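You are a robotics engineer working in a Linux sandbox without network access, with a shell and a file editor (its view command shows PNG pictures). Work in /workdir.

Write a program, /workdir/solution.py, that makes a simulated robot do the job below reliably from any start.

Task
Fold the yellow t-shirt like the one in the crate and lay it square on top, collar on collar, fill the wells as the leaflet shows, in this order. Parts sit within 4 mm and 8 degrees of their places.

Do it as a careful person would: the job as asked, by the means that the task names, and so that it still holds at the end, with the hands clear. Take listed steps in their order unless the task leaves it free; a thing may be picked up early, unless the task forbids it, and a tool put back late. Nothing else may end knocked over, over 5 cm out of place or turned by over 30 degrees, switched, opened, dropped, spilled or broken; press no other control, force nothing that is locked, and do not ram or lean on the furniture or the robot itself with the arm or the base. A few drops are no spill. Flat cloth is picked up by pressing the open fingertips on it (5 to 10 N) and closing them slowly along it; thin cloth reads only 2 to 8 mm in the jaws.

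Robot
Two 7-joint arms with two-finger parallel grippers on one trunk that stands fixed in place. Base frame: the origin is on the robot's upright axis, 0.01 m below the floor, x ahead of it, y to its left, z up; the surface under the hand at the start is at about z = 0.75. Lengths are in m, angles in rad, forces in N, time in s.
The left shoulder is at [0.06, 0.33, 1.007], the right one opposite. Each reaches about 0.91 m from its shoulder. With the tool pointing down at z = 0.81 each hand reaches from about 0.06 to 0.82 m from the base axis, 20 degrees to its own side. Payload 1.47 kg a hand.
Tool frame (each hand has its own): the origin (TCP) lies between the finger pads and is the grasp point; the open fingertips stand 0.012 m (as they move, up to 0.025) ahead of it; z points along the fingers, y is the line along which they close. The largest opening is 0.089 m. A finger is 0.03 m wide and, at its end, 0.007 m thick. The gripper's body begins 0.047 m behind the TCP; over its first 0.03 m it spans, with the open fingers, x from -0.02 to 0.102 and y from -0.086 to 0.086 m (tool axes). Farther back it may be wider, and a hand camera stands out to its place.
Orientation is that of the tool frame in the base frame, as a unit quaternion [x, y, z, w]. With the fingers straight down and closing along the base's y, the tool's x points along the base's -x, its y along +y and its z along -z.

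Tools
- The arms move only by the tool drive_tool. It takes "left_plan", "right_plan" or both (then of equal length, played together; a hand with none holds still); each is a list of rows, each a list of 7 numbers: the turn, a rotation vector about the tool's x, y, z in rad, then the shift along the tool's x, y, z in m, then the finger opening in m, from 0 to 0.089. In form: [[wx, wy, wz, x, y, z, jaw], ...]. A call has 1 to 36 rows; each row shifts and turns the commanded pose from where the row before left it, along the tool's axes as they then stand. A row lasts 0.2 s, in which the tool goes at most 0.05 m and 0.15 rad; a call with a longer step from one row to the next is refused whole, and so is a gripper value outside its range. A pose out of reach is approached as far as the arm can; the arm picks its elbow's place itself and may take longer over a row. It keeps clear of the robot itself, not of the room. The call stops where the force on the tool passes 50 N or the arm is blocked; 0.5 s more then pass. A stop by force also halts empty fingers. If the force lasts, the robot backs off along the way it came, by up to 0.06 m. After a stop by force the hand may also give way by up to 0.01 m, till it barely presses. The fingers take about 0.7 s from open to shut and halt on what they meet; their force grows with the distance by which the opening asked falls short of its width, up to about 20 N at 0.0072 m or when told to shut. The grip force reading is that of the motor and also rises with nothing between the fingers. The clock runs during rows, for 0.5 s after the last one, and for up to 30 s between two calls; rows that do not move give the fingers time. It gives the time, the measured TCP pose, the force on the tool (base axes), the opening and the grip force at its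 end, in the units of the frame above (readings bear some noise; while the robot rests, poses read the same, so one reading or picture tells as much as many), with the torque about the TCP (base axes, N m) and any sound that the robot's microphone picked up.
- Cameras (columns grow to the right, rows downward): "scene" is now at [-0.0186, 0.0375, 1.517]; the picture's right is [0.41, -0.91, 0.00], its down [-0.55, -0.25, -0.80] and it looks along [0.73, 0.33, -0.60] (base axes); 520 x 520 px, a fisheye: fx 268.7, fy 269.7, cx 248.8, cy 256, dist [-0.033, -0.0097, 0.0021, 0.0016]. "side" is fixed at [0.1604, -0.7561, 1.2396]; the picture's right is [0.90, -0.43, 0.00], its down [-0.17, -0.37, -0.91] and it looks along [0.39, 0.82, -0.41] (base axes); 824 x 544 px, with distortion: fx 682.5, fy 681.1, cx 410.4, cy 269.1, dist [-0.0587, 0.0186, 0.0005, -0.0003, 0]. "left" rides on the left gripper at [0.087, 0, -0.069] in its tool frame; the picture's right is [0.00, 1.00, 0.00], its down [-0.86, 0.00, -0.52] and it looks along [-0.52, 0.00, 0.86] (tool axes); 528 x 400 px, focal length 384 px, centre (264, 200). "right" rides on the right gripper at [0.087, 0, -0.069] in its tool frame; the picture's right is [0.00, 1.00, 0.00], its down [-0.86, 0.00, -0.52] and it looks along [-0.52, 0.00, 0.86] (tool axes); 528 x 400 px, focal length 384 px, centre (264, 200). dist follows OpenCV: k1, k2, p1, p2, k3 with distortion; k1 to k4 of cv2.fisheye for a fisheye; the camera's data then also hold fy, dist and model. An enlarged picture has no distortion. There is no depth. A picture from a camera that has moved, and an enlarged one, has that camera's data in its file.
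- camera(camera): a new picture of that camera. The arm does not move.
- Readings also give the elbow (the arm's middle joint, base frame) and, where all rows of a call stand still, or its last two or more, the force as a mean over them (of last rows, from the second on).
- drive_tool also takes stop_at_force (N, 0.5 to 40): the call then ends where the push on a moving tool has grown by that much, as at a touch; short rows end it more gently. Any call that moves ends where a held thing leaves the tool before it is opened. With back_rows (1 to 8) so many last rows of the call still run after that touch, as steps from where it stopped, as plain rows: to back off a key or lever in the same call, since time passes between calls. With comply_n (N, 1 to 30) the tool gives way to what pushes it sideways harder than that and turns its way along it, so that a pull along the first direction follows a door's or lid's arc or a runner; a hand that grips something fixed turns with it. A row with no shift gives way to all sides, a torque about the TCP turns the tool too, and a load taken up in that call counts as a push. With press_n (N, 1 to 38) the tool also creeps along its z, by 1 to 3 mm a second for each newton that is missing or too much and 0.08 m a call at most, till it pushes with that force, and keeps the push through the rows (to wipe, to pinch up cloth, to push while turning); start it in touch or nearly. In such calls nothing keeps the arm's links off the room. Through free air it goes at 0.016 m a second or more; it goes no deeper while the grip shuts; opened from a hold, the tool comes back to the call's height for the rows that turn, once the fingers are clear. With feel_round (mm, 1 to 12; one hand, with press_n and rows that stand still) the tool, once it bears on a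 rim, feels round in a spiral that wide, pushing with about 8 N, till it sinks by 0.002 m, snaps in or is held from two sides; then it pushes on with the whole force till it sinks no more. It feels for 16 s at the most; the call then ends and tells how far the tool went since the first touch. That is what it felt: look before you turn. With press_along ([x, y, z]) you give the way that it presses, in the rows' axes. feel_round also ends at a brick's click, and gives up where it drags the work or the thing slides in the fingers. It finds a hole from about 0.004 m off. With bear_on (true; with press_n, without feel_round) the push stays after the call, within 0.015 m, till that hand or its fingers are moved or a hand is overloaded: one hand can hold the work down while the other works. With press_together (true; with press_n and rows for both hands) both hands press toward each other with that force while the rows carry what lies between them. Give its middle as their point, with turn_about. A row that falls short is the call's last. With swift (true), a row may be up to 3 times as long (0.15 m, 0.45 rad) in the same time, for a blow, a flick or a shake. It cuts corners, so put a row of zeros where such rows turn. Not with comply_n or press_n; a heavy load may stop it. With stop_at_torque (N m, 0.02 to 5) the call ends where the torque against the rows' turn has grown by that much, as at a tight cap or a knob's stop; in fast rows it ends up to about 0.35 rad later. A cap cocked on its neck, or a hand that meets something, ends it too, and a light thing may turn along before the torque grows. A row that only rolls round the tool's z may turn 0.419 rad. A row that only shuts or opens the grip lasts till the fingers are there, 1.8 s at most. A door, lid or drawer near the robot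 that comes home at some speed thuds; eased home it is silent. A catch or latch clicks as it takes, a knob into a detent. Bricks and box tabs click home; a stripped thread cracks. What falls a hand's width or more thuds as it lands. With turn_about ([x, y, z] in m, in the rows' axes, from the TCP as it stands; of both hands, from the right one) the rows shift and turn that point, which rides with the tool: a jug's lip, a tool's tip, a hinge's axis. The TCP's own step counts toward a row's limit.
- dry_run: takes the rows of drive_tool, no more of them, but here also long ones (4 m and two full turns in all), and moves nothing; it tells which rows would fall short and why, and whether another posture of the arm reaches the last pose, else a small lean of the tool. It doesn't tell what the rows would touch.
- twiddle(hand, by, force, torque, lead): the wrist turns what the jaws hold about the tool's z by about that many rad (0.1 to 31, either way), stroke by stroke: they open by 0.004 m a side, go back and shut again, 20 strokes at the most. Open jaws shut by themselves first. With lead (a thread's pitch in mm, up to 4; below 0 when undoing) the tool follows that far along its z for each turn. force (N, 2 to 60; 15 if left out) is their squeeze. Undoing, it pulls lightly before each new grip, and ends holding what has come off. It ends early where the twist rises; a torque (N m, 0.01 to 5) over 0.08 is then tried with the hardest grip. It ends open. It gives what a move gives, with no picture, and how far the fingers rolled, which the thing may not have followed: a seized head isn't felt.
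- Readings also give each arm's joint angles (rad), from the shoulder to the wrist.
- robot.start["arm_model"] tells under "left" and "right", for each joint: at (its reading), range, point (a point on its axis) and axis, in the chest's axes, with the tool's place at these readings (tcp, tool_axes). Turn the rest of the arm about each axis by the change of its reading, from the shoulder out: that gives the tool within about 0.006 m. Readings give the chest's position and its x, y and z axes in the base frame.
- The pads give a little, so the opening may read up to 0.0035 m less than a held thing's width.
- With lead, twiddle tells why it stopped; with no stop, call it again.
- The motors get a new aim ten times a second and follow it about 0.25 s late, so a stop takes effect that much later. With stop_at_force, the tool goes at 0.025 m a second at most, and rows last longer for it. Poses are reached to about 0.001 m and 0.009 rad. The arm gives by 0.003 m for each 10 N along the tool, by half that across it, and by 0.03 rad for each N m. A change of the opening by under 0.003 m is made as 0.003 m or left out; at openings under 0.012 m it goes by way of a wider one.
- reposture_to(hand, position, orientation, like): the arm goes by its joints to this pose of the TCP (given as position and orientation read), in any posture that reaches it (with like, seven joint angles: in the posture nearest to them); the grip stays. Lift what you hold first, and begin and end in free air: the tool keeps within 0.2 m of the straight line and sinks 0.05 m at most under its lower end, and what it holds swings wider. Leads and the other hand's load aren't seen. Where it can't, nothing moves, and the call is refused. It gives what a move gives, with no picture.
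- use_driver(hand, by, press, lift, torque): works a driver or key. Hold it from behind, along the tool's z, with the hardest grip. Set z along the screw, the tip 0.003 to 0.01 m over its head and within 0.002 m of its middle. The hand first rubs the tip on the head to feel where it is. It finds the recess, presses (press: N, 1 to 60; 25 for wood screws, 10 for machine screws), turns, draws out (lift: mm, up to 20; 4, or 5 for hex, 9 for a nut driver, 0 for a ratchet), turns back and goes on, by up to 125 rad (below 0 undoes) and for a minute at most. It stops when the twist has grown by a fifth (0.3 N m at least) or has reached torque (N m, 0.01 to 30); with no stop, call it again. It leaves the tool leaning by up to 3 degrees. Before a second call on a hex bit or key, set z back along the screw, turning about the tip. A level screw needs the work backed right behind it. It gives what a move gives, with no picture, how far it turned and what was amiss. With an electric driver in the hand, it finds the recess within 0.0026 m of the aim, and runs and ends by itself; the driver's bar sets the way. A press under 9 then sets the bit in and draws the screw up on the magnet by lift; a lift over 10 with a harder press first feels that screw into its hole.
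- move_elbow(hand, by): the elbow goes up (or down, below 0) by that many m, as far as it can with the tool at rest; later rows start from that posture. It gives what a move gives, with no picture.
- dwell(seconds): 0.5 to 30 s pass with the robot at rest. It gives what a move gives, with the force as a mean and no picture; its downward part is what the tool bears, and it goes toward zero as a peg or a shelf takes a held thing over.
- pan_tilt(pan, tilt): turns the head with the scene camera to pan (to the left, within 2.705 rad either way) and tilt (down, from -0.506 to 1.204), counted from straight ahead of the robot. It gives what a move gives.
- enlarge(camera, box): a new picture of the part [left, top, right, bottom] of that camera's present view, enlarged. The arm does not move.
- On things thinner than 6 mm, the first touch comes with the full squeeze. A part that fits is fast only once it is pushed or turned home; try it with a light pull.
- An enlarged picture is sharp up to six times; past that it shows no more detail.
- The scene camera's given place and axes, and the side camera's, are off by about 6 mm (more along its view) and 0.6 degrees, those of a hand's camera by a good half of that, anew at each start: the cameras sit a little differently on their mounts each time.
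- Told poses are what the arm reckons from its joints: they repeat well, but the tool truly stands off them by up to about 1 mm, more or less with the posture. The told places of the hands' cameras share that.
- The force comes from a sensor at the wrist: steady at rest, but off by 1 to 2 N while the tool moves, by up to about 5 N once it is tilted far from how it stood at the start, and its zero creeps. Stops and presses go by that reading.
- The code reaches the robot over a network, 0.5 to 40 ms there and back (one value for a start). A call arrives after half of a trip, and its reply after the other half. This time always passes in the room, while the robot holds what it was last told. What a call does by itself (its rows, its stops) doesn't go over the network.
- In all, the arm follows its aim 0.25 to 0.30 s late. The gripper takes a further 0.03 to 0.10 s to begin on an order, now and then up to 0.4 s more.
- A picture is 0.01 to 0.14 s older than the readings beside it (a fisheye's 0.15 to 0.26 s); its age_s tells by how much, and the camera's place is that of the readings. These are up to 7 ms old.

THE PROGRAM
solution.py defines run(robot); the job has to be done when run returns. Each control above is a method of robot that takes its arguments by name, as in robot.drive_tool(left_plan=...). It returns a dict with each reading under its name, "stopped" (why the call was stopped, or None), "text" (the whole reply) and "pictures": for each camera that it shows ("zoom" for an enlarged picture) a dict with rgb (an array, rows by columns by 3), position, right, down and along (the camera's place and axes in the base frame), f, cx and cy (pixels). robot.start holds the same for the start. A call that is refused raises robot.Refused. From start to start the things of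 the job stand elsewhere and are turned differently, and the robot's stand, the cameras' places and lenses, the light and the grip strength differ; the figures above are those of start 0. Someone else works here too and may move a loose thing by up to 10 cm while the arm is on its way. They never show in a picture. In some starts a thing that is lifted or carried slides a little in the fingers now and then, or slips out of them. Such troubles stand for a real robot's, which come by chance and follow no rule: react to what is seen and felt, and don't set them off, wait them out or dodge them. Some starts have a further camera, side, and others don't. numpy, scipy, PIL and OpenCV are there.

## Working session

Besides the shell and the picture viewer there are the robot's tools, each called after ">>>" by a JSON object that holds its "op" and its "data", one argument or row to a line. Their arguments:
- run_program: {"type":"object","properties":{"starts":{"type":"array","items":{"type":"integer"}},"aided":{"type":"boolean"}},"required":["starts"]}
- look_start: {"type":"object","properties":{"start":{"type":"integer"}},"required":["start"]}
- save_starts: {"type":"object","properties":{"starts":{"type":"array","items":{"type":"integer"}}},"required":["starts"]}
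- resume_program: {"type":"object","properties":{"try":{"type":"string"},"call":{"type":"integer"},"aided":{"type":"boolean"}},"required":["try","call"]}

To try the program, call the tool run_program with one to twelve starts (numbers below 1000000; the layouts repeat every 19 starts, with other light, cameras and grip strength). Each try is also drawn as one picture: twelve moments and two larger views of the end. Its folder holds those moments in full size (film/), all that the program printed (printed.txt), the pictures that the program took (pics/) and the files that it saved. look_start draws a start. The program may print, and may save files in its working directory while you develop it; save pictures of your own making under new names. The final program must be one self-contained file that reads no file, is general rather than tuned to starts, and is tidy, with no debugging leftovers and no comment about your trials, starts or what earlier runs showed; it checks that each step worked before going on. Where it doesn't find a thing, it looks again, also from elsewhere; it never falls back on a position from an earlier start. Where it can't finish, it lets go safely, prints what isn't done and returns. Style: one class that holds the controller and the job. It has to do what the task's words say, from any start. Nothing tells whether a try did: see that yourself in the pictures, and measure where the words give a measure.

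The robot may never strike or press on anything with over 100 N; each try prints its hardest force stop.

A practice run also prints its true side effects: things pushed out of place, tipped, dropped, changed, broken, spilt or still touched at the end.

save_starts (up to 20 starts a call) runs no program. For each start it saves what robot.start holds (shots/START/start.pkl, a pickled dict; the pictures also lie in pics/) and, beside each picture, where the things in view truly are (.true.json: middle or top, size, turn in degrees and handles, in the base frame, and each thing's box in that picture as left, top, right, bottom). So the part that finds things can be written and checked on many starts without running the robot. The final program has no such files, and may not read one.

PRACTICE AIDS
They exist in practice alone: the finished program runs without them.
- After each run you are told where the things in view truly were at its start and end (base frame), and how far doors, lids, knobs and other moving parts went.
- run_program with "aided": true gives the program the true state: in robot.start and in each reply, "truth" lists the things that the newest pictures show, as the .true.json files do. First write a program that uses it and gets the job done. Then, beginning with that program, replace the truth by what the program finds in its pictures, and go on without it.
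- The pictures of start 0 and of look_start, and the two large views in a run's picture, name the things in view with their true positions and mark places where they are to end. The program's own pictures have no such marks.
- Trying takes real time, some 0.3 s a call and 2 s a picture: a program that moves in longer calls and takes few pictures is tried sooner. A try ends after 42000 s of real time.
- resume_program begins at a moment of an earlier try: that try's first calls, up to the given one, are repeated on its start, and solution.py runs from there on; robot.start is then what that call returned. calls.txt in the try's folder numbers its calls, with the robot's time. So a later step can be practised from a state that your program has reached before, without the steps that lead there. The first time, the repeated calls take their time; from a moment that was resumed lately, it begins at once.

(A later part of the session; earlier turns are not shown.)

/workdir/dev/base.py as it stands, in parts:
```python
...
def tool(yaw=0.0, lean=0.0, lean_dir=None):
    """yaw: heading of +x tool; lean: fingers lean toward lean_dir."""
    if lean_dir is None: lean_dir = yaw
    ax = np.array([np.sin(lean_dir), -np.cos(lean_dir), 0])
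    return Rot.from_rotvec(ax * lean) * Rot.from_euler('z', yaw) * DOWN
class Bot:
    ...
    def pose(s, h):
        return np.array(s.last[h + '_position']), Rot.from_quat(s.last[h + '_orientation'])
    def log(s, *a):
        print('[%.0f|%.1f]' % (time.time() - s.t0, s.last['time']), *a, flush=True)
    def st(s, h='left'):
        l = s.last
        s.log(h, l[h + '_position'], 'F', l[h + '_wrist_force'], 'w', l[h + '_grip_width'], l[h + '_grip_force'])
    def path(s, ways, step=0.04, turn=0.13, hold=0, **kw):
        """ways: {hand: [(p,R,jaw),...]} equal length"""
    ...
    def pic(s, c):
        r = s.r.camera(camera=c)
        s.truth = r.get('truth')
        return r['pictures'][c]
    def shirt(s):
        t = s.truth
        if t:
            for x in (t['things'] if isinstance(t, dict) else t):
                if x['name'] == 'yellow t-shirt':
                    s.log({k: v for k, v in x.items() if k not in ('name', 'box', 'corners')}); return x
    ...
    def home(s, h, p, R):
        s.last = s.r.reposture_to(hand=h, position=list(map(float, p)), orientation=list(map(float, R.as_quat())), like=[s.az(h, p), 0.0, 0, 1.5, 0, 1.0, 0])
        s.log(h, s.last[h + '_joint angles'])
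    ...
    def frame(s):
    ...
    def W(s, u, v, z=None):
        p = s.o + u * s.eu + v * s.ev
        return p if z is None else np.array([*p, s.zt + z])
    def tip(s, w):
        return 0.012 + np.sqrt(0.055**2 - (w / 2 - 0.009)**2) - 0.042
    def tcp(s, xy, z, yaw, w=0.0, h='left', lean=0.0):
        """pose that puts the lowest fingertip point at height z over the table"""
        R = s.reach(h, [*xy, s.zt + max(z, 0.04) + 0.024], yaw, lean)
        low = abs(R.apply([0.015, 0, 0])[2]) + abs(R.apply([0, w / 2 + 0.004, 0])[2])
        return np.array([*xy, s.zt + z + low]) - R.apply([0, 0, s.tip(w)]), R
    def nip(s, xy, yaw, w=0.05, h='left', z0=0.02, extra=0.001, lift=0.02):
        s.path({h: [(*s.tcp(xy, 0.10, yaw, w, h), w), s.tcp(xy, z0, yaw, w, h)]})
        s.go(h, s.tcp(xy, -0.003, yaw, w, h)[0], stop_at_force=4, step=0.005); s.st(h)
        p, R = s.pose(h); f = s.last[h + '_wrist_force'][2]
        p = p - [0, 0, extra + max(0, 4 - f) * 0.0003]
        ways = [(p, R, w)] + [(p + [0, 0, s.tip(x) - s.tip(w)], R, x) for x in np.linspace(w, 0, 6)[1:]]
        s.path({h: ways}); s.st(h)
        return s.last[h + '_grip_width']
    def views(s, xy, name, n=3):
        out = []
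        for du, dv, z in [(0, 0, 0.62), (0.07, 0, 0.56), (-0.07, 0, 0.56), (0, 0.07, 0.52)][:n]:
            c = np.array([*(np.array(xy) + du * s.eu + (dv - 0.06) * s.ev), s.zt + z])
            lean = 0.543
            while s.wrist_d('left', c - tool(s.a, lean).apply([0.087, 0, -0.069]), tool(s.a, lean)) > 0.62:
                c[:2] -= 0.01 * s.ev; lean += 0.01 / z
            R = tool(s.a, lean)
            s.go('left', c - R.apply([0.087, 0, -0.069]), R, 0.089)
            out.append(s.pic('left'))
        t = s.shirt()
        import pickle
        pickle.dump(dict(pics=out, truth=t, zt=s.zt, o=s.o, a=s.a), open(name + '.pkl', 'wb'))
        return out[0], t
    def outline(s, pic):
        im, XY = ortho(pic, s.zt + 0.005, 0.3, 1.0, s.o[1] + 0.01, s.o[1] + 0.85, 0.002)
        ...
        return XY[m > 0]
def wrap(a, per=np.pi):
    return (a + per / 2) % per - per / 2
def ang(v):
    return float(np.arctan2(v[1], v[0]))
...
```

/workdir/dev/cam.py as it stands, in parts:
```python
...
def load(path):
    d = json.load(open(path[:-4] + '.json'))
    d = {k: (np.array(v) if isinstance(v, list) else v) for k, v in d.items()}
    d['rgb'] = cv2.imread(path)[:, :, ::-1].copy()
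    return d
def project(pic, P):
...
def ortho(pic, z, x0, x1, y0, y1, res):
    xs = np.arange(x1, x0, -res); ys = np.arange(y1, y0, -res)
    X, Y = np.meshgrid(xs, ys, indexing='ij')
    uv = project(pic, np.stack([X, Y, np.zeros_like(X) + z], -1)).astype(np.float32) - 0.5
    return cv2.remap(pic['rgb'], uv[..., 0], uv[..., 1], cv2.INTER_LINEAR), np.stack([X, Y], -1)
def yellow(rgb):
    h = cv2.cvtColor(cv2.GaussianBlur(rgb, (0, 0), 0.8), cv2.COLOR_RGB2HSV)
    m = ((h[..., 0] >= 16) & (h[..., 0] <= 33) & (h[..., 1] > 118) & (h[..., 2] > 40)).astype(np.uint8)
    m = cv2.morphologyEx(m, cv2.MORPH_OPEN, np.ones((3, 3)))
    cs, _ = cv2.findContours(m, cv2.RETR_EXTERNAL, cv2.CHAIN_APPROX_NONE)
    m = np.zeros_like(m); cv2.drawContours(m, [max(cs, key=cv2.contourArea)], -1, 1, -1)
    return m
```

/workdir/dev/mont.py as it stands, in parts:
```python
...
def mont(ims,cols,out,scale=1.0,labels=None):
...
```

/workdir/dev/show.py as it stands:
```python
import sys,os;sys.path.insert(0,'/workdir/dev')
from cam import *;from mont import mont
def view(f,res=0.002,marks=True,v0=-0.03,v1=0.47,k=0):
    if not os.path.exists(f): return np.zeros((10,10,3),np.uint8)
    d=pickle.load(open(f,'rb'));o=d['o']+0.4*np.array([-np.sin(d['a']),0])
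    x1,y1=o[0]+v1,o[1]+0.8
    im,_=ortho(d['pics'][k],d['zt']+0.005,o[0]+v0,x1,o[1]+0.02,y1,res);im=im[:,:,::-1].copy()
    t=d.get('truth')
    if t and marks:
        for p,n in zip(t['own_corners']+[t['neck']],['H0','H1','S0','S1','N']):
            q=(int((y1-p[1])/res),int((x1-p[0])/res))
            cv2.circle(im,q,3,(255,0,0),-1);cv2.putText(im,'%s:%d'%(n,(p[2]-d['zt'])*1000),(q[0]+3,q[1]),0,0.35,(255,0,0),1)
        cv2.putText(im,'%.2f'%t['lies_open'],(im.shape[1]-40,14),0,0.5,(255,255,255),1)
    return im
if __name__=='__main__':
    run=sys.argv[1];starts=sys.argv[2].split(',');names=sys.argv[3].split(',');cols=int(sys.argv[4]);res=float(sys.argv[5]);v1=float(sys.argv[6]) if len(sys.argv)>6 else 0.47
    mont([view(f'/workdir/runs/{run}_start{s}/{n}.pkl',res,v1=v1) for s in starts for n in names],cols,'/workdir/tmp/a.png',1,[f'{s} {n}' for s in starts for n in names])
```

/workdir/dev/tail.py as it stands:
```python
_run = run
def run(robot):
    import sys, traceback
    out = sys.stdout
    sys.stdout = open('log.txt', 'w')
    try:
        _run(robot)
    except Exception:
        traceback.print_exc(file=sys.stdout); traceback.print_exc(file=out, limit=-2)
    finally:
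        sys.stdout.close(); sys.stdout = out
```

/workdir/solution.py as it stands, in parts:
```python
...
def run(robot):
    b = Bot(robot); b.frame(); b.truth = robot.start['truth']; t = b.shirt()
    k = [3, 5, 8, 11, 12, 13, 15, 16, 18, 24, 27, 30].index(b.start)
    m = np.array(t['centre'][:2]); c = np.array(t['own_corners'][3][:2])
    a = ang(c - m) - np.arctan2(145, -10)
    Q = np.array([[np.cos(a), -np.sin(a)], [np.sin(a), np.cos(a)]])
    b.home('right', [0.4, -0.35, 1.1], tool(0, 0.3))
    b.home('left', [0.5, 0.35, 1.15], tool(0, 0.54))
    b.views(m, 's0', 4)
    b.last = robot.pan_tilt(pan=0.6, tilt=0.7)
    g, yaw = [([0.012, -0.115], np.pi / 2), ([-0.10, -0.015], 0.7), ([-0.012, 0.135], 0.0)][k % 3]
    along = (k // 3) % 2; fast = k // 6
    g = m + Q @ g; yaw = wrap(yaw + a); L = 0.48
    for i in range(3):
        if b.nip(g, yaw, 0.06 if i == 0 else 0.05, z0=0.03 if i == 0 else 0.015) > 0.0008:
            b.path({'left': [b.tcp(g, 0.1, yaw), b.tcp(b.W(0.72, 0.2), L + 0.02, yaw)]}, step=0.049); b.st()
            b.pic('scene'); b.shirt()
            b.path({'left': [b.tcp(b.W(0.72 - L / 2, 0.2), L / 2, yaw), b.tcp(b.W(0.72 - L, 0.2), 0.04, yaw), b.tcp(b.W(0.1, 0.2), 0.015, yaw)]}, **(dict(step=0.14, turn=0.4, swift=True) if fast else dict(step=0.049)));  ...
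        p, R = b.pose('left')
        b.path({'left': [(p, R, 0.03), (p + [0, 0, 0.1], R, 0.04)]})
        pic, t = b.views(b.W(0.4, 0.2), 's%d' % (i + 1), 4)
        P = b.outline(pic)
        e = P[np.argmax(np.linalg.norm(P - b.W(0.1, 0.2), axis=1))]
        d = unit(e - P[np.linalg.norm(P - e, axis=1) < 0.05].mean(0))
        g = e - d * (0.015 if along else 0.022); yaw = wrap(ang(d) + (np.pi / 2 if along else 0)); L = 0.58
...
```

View /workdir/tmp/a.png

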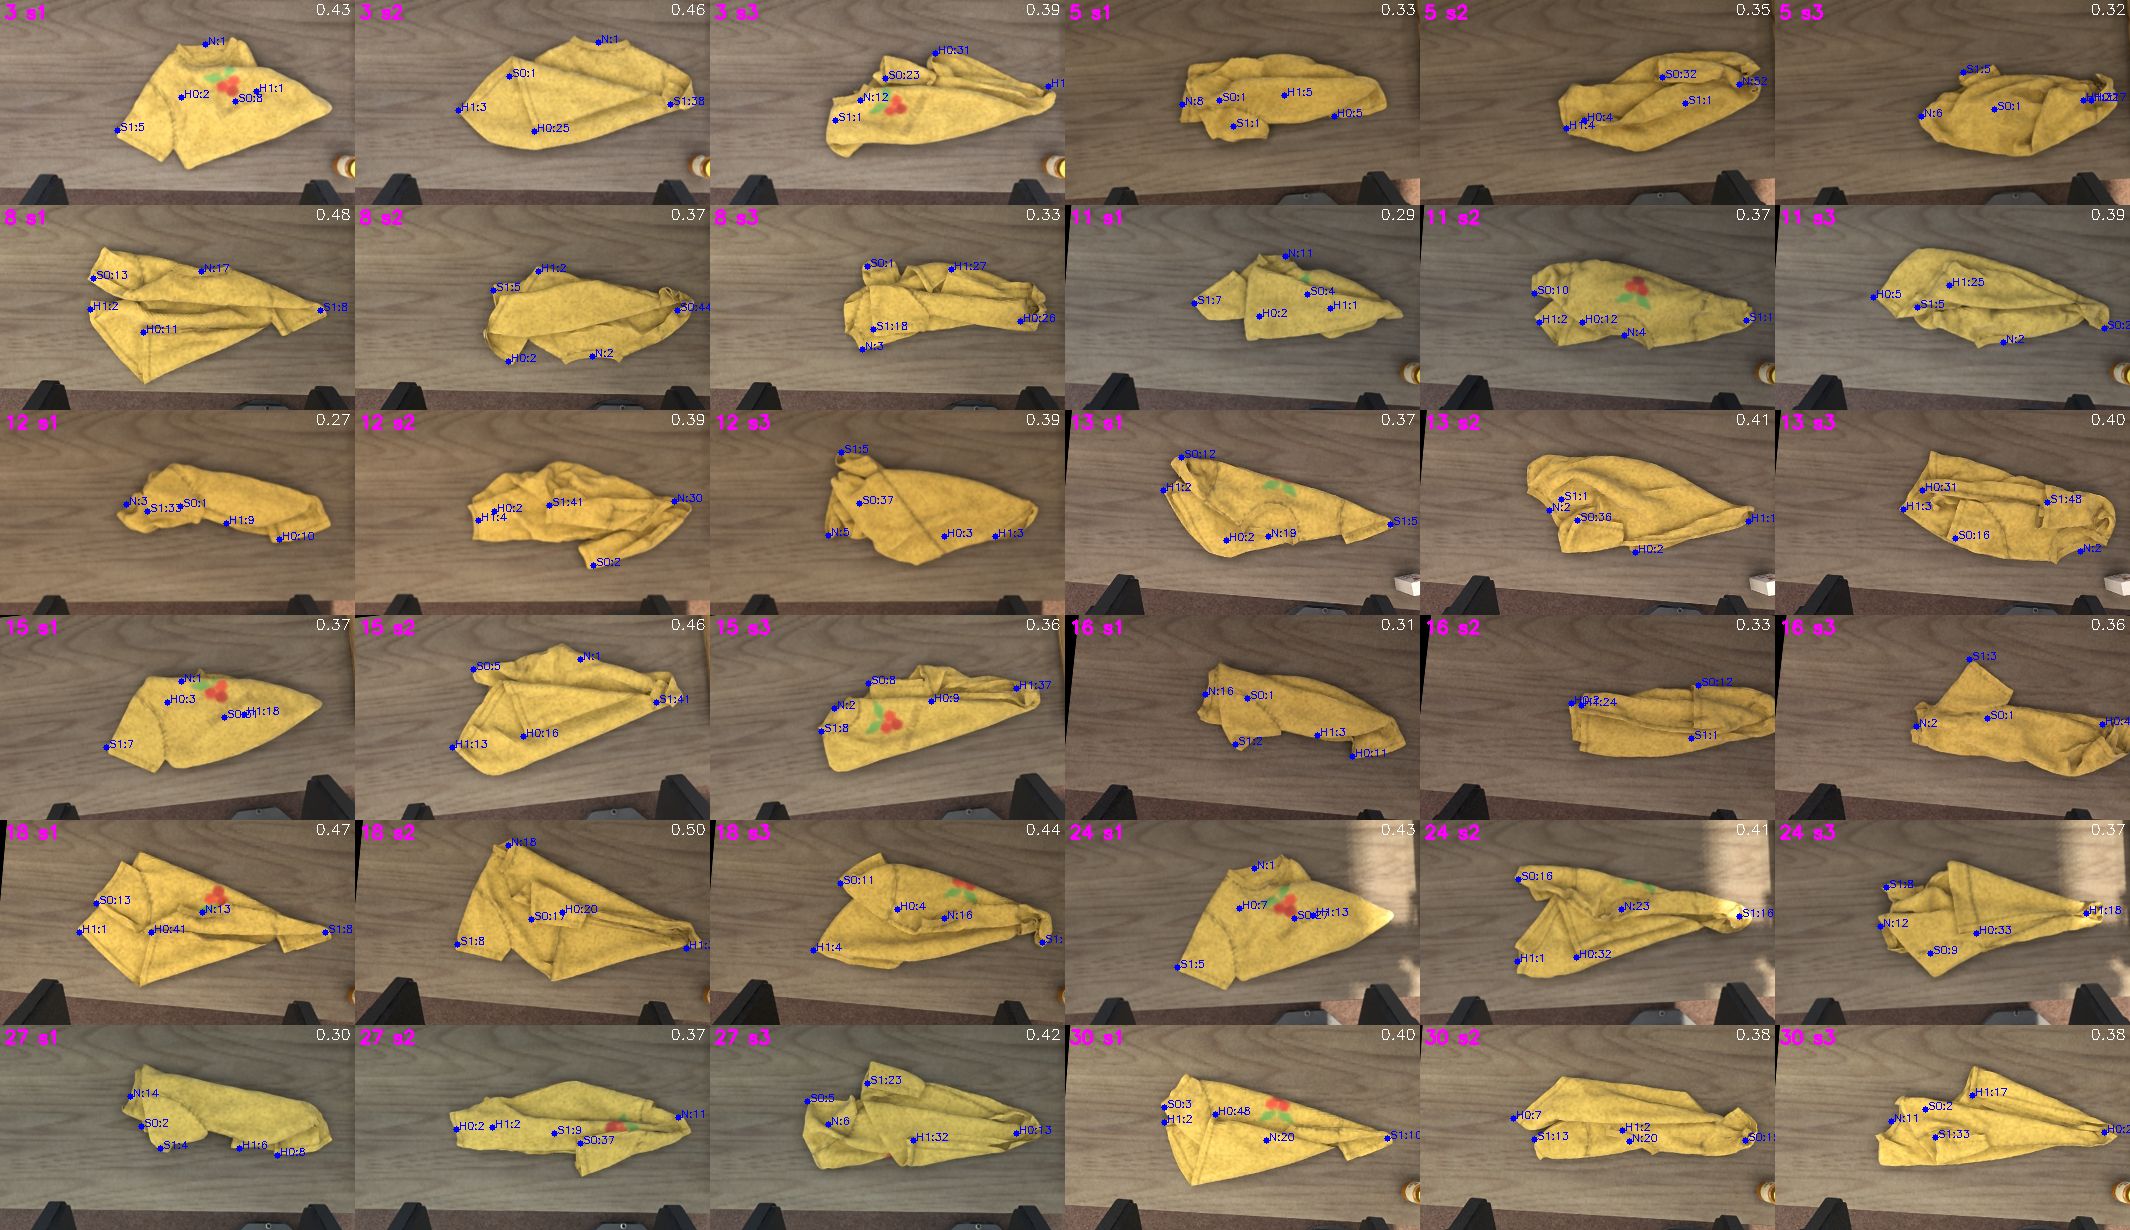

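```bash
cd /workdir
python3 - <<'E'
import sys;sys.path.insert(0,'dev')
from show import *
L=[view(f'runs/005_start{s}/{n}.pkl',0.0007,False,0.05,0.37)[:,130:1050] for s,n in [(8,'s1'),(18,'s1'),(3,'s2'),(13,'s1'),(11,'s2'),(18,'s2')]]
mont(L,2,'tmp/a.png')
E
```

```text
(no output)
```

View /workdir/tmp/a.png

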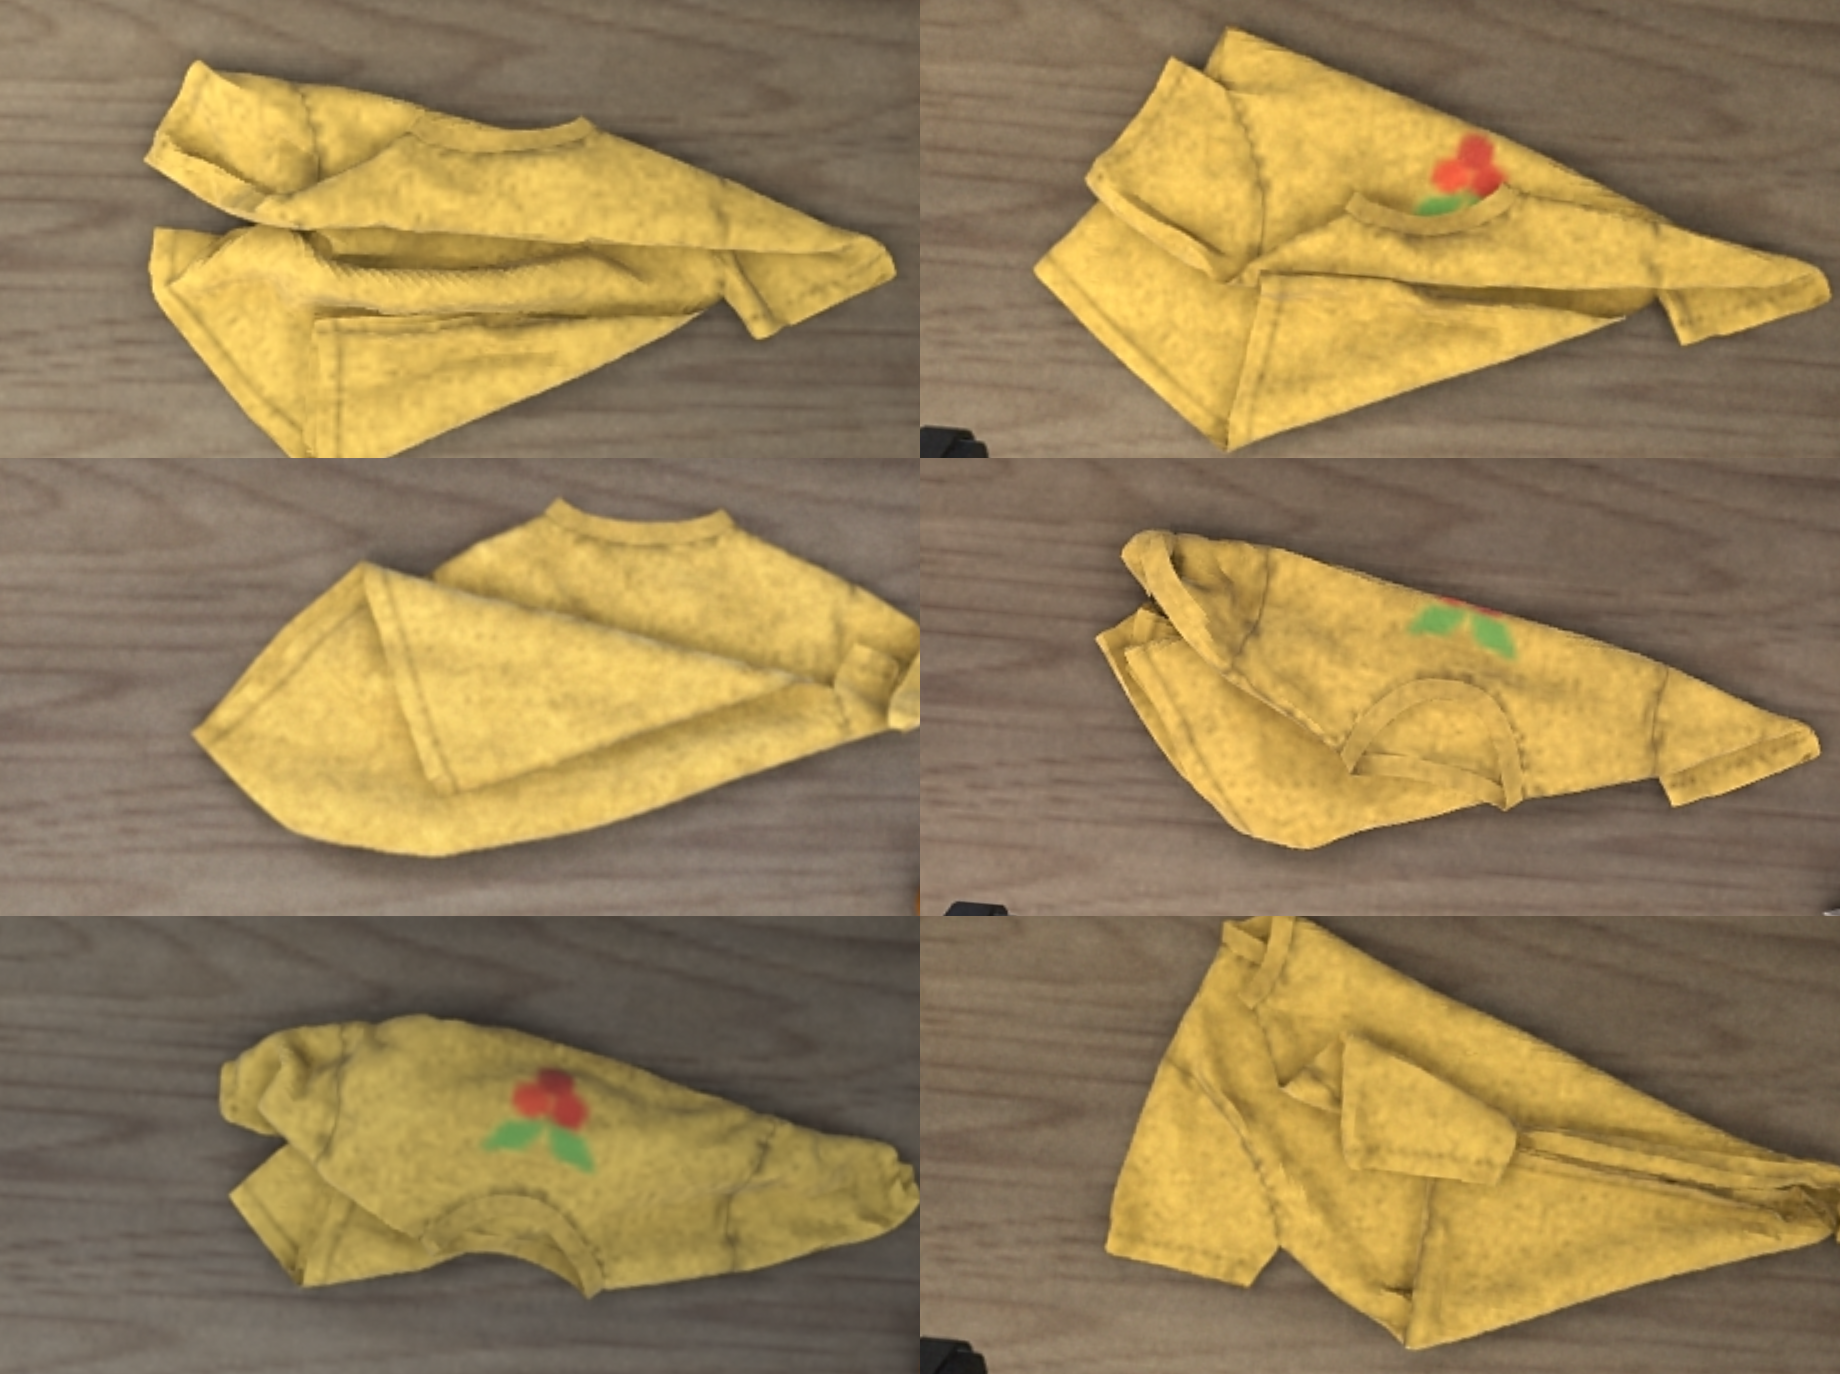

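```bash
cd /workdir; cat >> dev/cam.py <<'E'
def fingers(pic):
    m = np.ones(pic['rgb'].shape[:2], np.float32)
    for s in (1, -1):
        P = np.array([[-300, 400], [-300, 340], [-222, 245], [-150, 245], [-122, 330], [-135, 400]]) * [s, 1] + [264, 0]
        cv2.fillPoly(m, [P.astype(np.int32)], 0)
    return m
def relief(pics, XY, zt, zs=np.arange(-0.012, 0.09, 0.003), sig=2.0):
    G = []
    for p in pics:
        g = np.log(p['rgb'][..., :2].astype(np.float32).sum(-1) + 20)
        g = cv2.GaussianBlur(g, (0, 0), 0.6) - cv2.GaussianBlur(g, (0, 0), 2.0)
        g = g / np.sqrt(cv2.GaussianBlur(g * g, (0, 0), 2.0) + 0.004**2)
        G.append(np.dstack([g, fingers(p)]))
    C = []
    for z in zs:
        P = np.dstack([XY, np.full(XY.shape[:2], zt + z)])
        s = s2 = n = 0
        for p, g in zip(pics, G):
            uv = project(p, P).astype(np.float32) - 0.5
            w = cv2.remap(g, uv[..., 0], uv[..., 1], cv2.INTER_CUBIC)
            ok = (w[..., 1] > 0.99).astype(np.float32); v = w[..., 0] * ok
            s = s + v; s2 = s2 + v * v; n = n + ok
        C.append(cv2.GaussianBlur(s * s - s2, (0, 0), sig) / (cv2.GaussianBlur(s2 * np.maximum(n - 1, 0), (0, 0), sig) + 0.05))
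    C = np.array(C); k = np.clip(C.argmax(0), 1, len(zs) - 2)
    a, b, c = (np.take_along_axis(C, (k + i)[None], 0)[0] for i in (-1, 0, 1))
    h = zs[k] + (zs[1] - zs[0]) * np.clip(0.5 * (a - c) / np.minimum(a - 2 * b + c, -1e-6), -1, 1)
    return cv2.medianBlur(h.astype(np.float32), 5), b
E
python3 - <<'E'
import sys,time;sys.path.insert(0,'dev')
from show import *
L=[]
for s,n in [(8,'s1'),(18,'s1'),(3,'s2'),(13,'s1'),(11,'s2'),(18,'s0')]:
    d=pickle.load(open(f'runs/005_start{s}/{n}.pkl','rb'));o=d['o']
    im,XY=ortho(d['pics'][0],d['zt'],o[0]+0.03,o[0]+0.45,o[1]+0.03,o[1]+0.8,0.002)
    t=time.time();h,q=relief(d['pics'],XY,d['zt']);print(time.time()-t,np.median(h[yellow(im)==0]))
    L.append(cv2.applyColorMap(np.clip((h+0.01)/0.07*255,0,255).astype(np.uint8),cv2.COLORMAP_TURBO))
mont(L,2,'tmp/a.png',2)
E
```

```text
0.6471176147460938 0.0033274977
0.4706134796142578 -0.0027340795
0.4768381118774414 0.00071746076
0.4714643955230713 -0.004762833
0.47002172470092773 -0.0021223635
0.473834753036499 -0.0052100606
```

View /workdir/tmp/a.png

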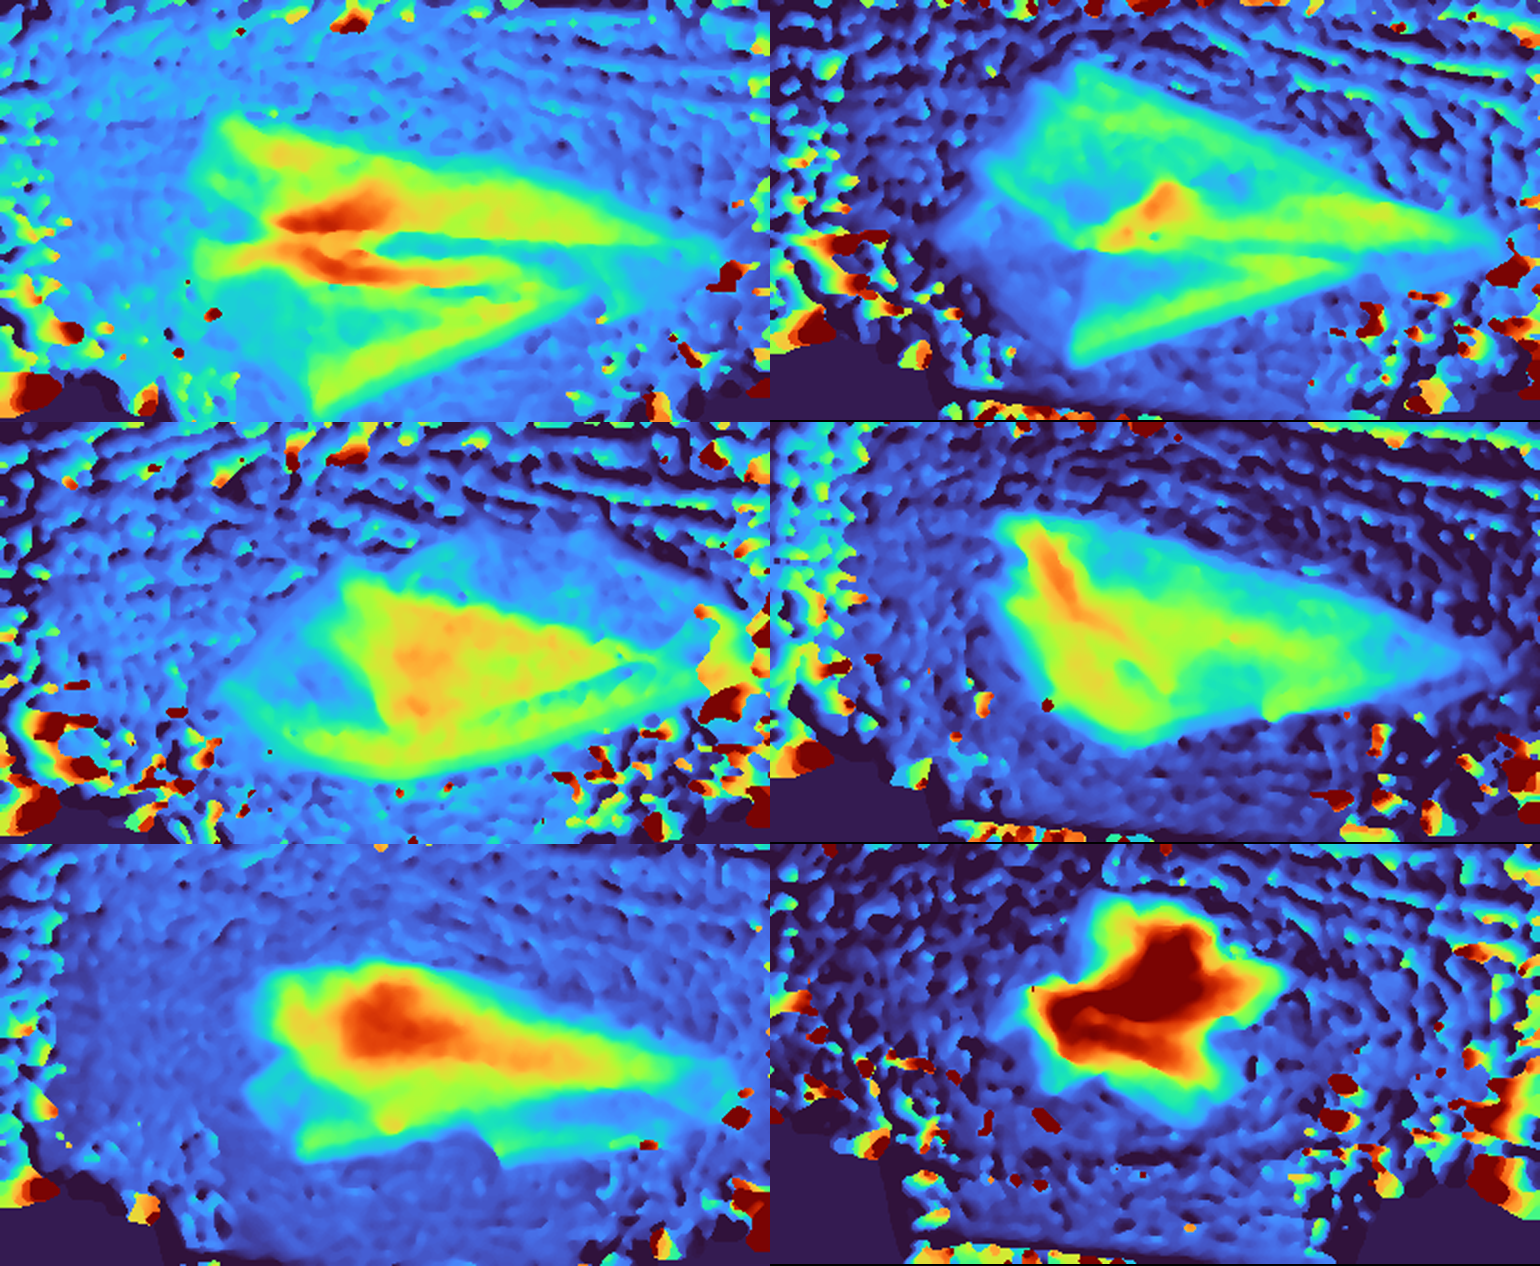

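```bash
cd /workdir; python3 - <<'E'
s=open('dev/base.py').read()
s=s.replace("        return out[0], t\n","        s.pics = out\n        return out[0], t\n")
s=s.replace("def wrap(a,",'''    def observe(s, name, uv=(0.4, 0.27)):
        pic, t = s.views(s.W(*uv), name, 4)
        U, V = np.meshgrid(np.arange(0.82, 0.0, -0.002), np.arange(0.6, -0.02, -0.002))
        XY = s.o + U[..., None] * s.eu + V[..., None] * s.ev
        h, q = relief(s.pics, XY, s.zt)
        def at(z):
            uv = project(pic, np.dstack([XY, s.zt + z])).astype(np.float32) - 0.5
            return cv2.remap(pic['rgb'], uv[..., 0], uv[..., 1], cv2.INTER_LINEAR)
        m = yellow(at(0 * h + 0.004))
        ring = (cv2.dilate(m, np.ones((61, 61))) > cv2.dilate(m, np.ones((15, 15)))) & (q > 0.4) & (V > 0.03)
        A = np.stack([U, V, 1 + 0 * U], -1); ok = ring & (abs(h) < 0.011)
        for _ in range(3):
            pl = A @ np.linalg.lstsq(A[ok], h[ok], rcond=None)[0]; ok = ring & (abs(h - pl) < 0.003)
        m = m & yellow(at(np.where(m, h, pl)))
        s.UV = np.dstack([U, V]); s.h = h - pl; s.m = m
        s.P = s.UV[m > 0]
        return t
    def uv(s, p):
        d = np.array(p[:2]) - s.o
        return np.array([d @ s.eu, d @ s.ev])
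    def height(s, uv, r=0.02):
        return float(np.percentile(s.h[np.linalg.norm(s.UV - uv, axis=-1) < r], 80))
    def yaw_close(s, d):
        """yaw that closes the fingers along bench direction d"""
        return s.a + wrap(ang([d[1], d[0]]) + np.pi / 2)
    def drag(s, g, d, pts, w=0.05, step=0.04):
        yaw = s.yaw_close(d)
        s.log('drag', np.round(g, 3), np.round(pts, 3).tolist())
        ok = s.nip(s.W(*g), yaw, w, z0=0.012 + 0.3 * s.height(g)) > 0.0008
        if ok:
            s.path({'left': [s.tcp(s.W(*p[:2]), p[2], yaw + (p[3] if len(p) > 3 else 0)) for p in pts]}, step=step); s.st()
        p, R = s.pose('left')
        s.path({'left': [(p, R, 0.03), (p + [0, 0, 0.1], R, 0.04)]})
        return ok
def wrap(a,''')
open('dev/base.py','w').write(s)
E
cat > dev/e4.py <<'E'
def run(robot):
    b = Bot(robot); b.frame(); b.truth = robot.start['truth']; t = b.shirt()
    k = [5, 13, 24, 32, 43, 51, 62, 70, 81, 89, 100, 108].index(b.start)
    m = np.array(t['centre'][:2]); c = np.array(t['own_corners'][3][:2])
    a = ang(c - m) - np.arctan2(145, -10)
    Q = np.array([[np.cos(a), -np.sin(a)], [np.sin(a), np.cos(a)]])
    b.home('right', [0.4, -0.35, 1.1], tool(0, 0.3))
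    b.home('left', [0.5, 0.35, 1.15], tool(0, 0.54))
    g = m + Q @ [-0.012, 0.135]; yaw = wrap(a)
    mode = k // 4; H = [0.05, 0.09][(k // 2) % 2]
    b.nip(g, yaw, 0.06, z0=0.02)
    b.path({'left': [b.tcp(g, 0.1, yaw), b.tcp(b.W(0.6, 0.3), 0.4, 0), b.tcp(b.W(0.56, 0.47), 0.56, 0), b.tcp(b.W(0.56, 0.48), 0.5, 0), b.tcp(b.W(0.58, 0.25), 0.27, 0), b.tcp(b.W(0.6, 0.0), 0.02, 0)]}, step=0.049); b.st()
    p, R = b.pose('left')
    b.path({'left': [(p, R, 0.03), (p + [0, 0, 0.1], R, 0.04)]})
    sgn = -1
    for i in range(4):
        t = b.observe('s%d' % (i + 1))
        if i == 3: break
        P = b.P[(b.P[:, 1] < 0.43) & (b.P[:, 1] > 0.05)]
        side = -sgn if (i or mode == 0) else sgn
        e = P[np.argmax(P[:, 0] * side - 0.3 * abs(P[:, 1] - b.P[:, 1].mean()))]
        g = e - [0.012 * side, 0]
        if mode == 2 and i == 0:
            C = [t['neck'], t['own_corners'][0]]
            c = min(C, key=lambda c: b.height(b.uv(c), 0.008) - (c[2] - b.zt))
            g = b.uv(c)
        end = 0.07 if sgn < 0 else 0.77
        b.drag(g, [1, 0], [(g[0] + sgn * 0.03, g[1], H), (end - sgn * 0.06, 0.27, H), (end, 0.27, 0.015)])
        sgn = -sgn
E
cat dev/cam.py dev/base.py dev/e4.py dev/tail.py > solution.py
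```

```text
(no output)
```

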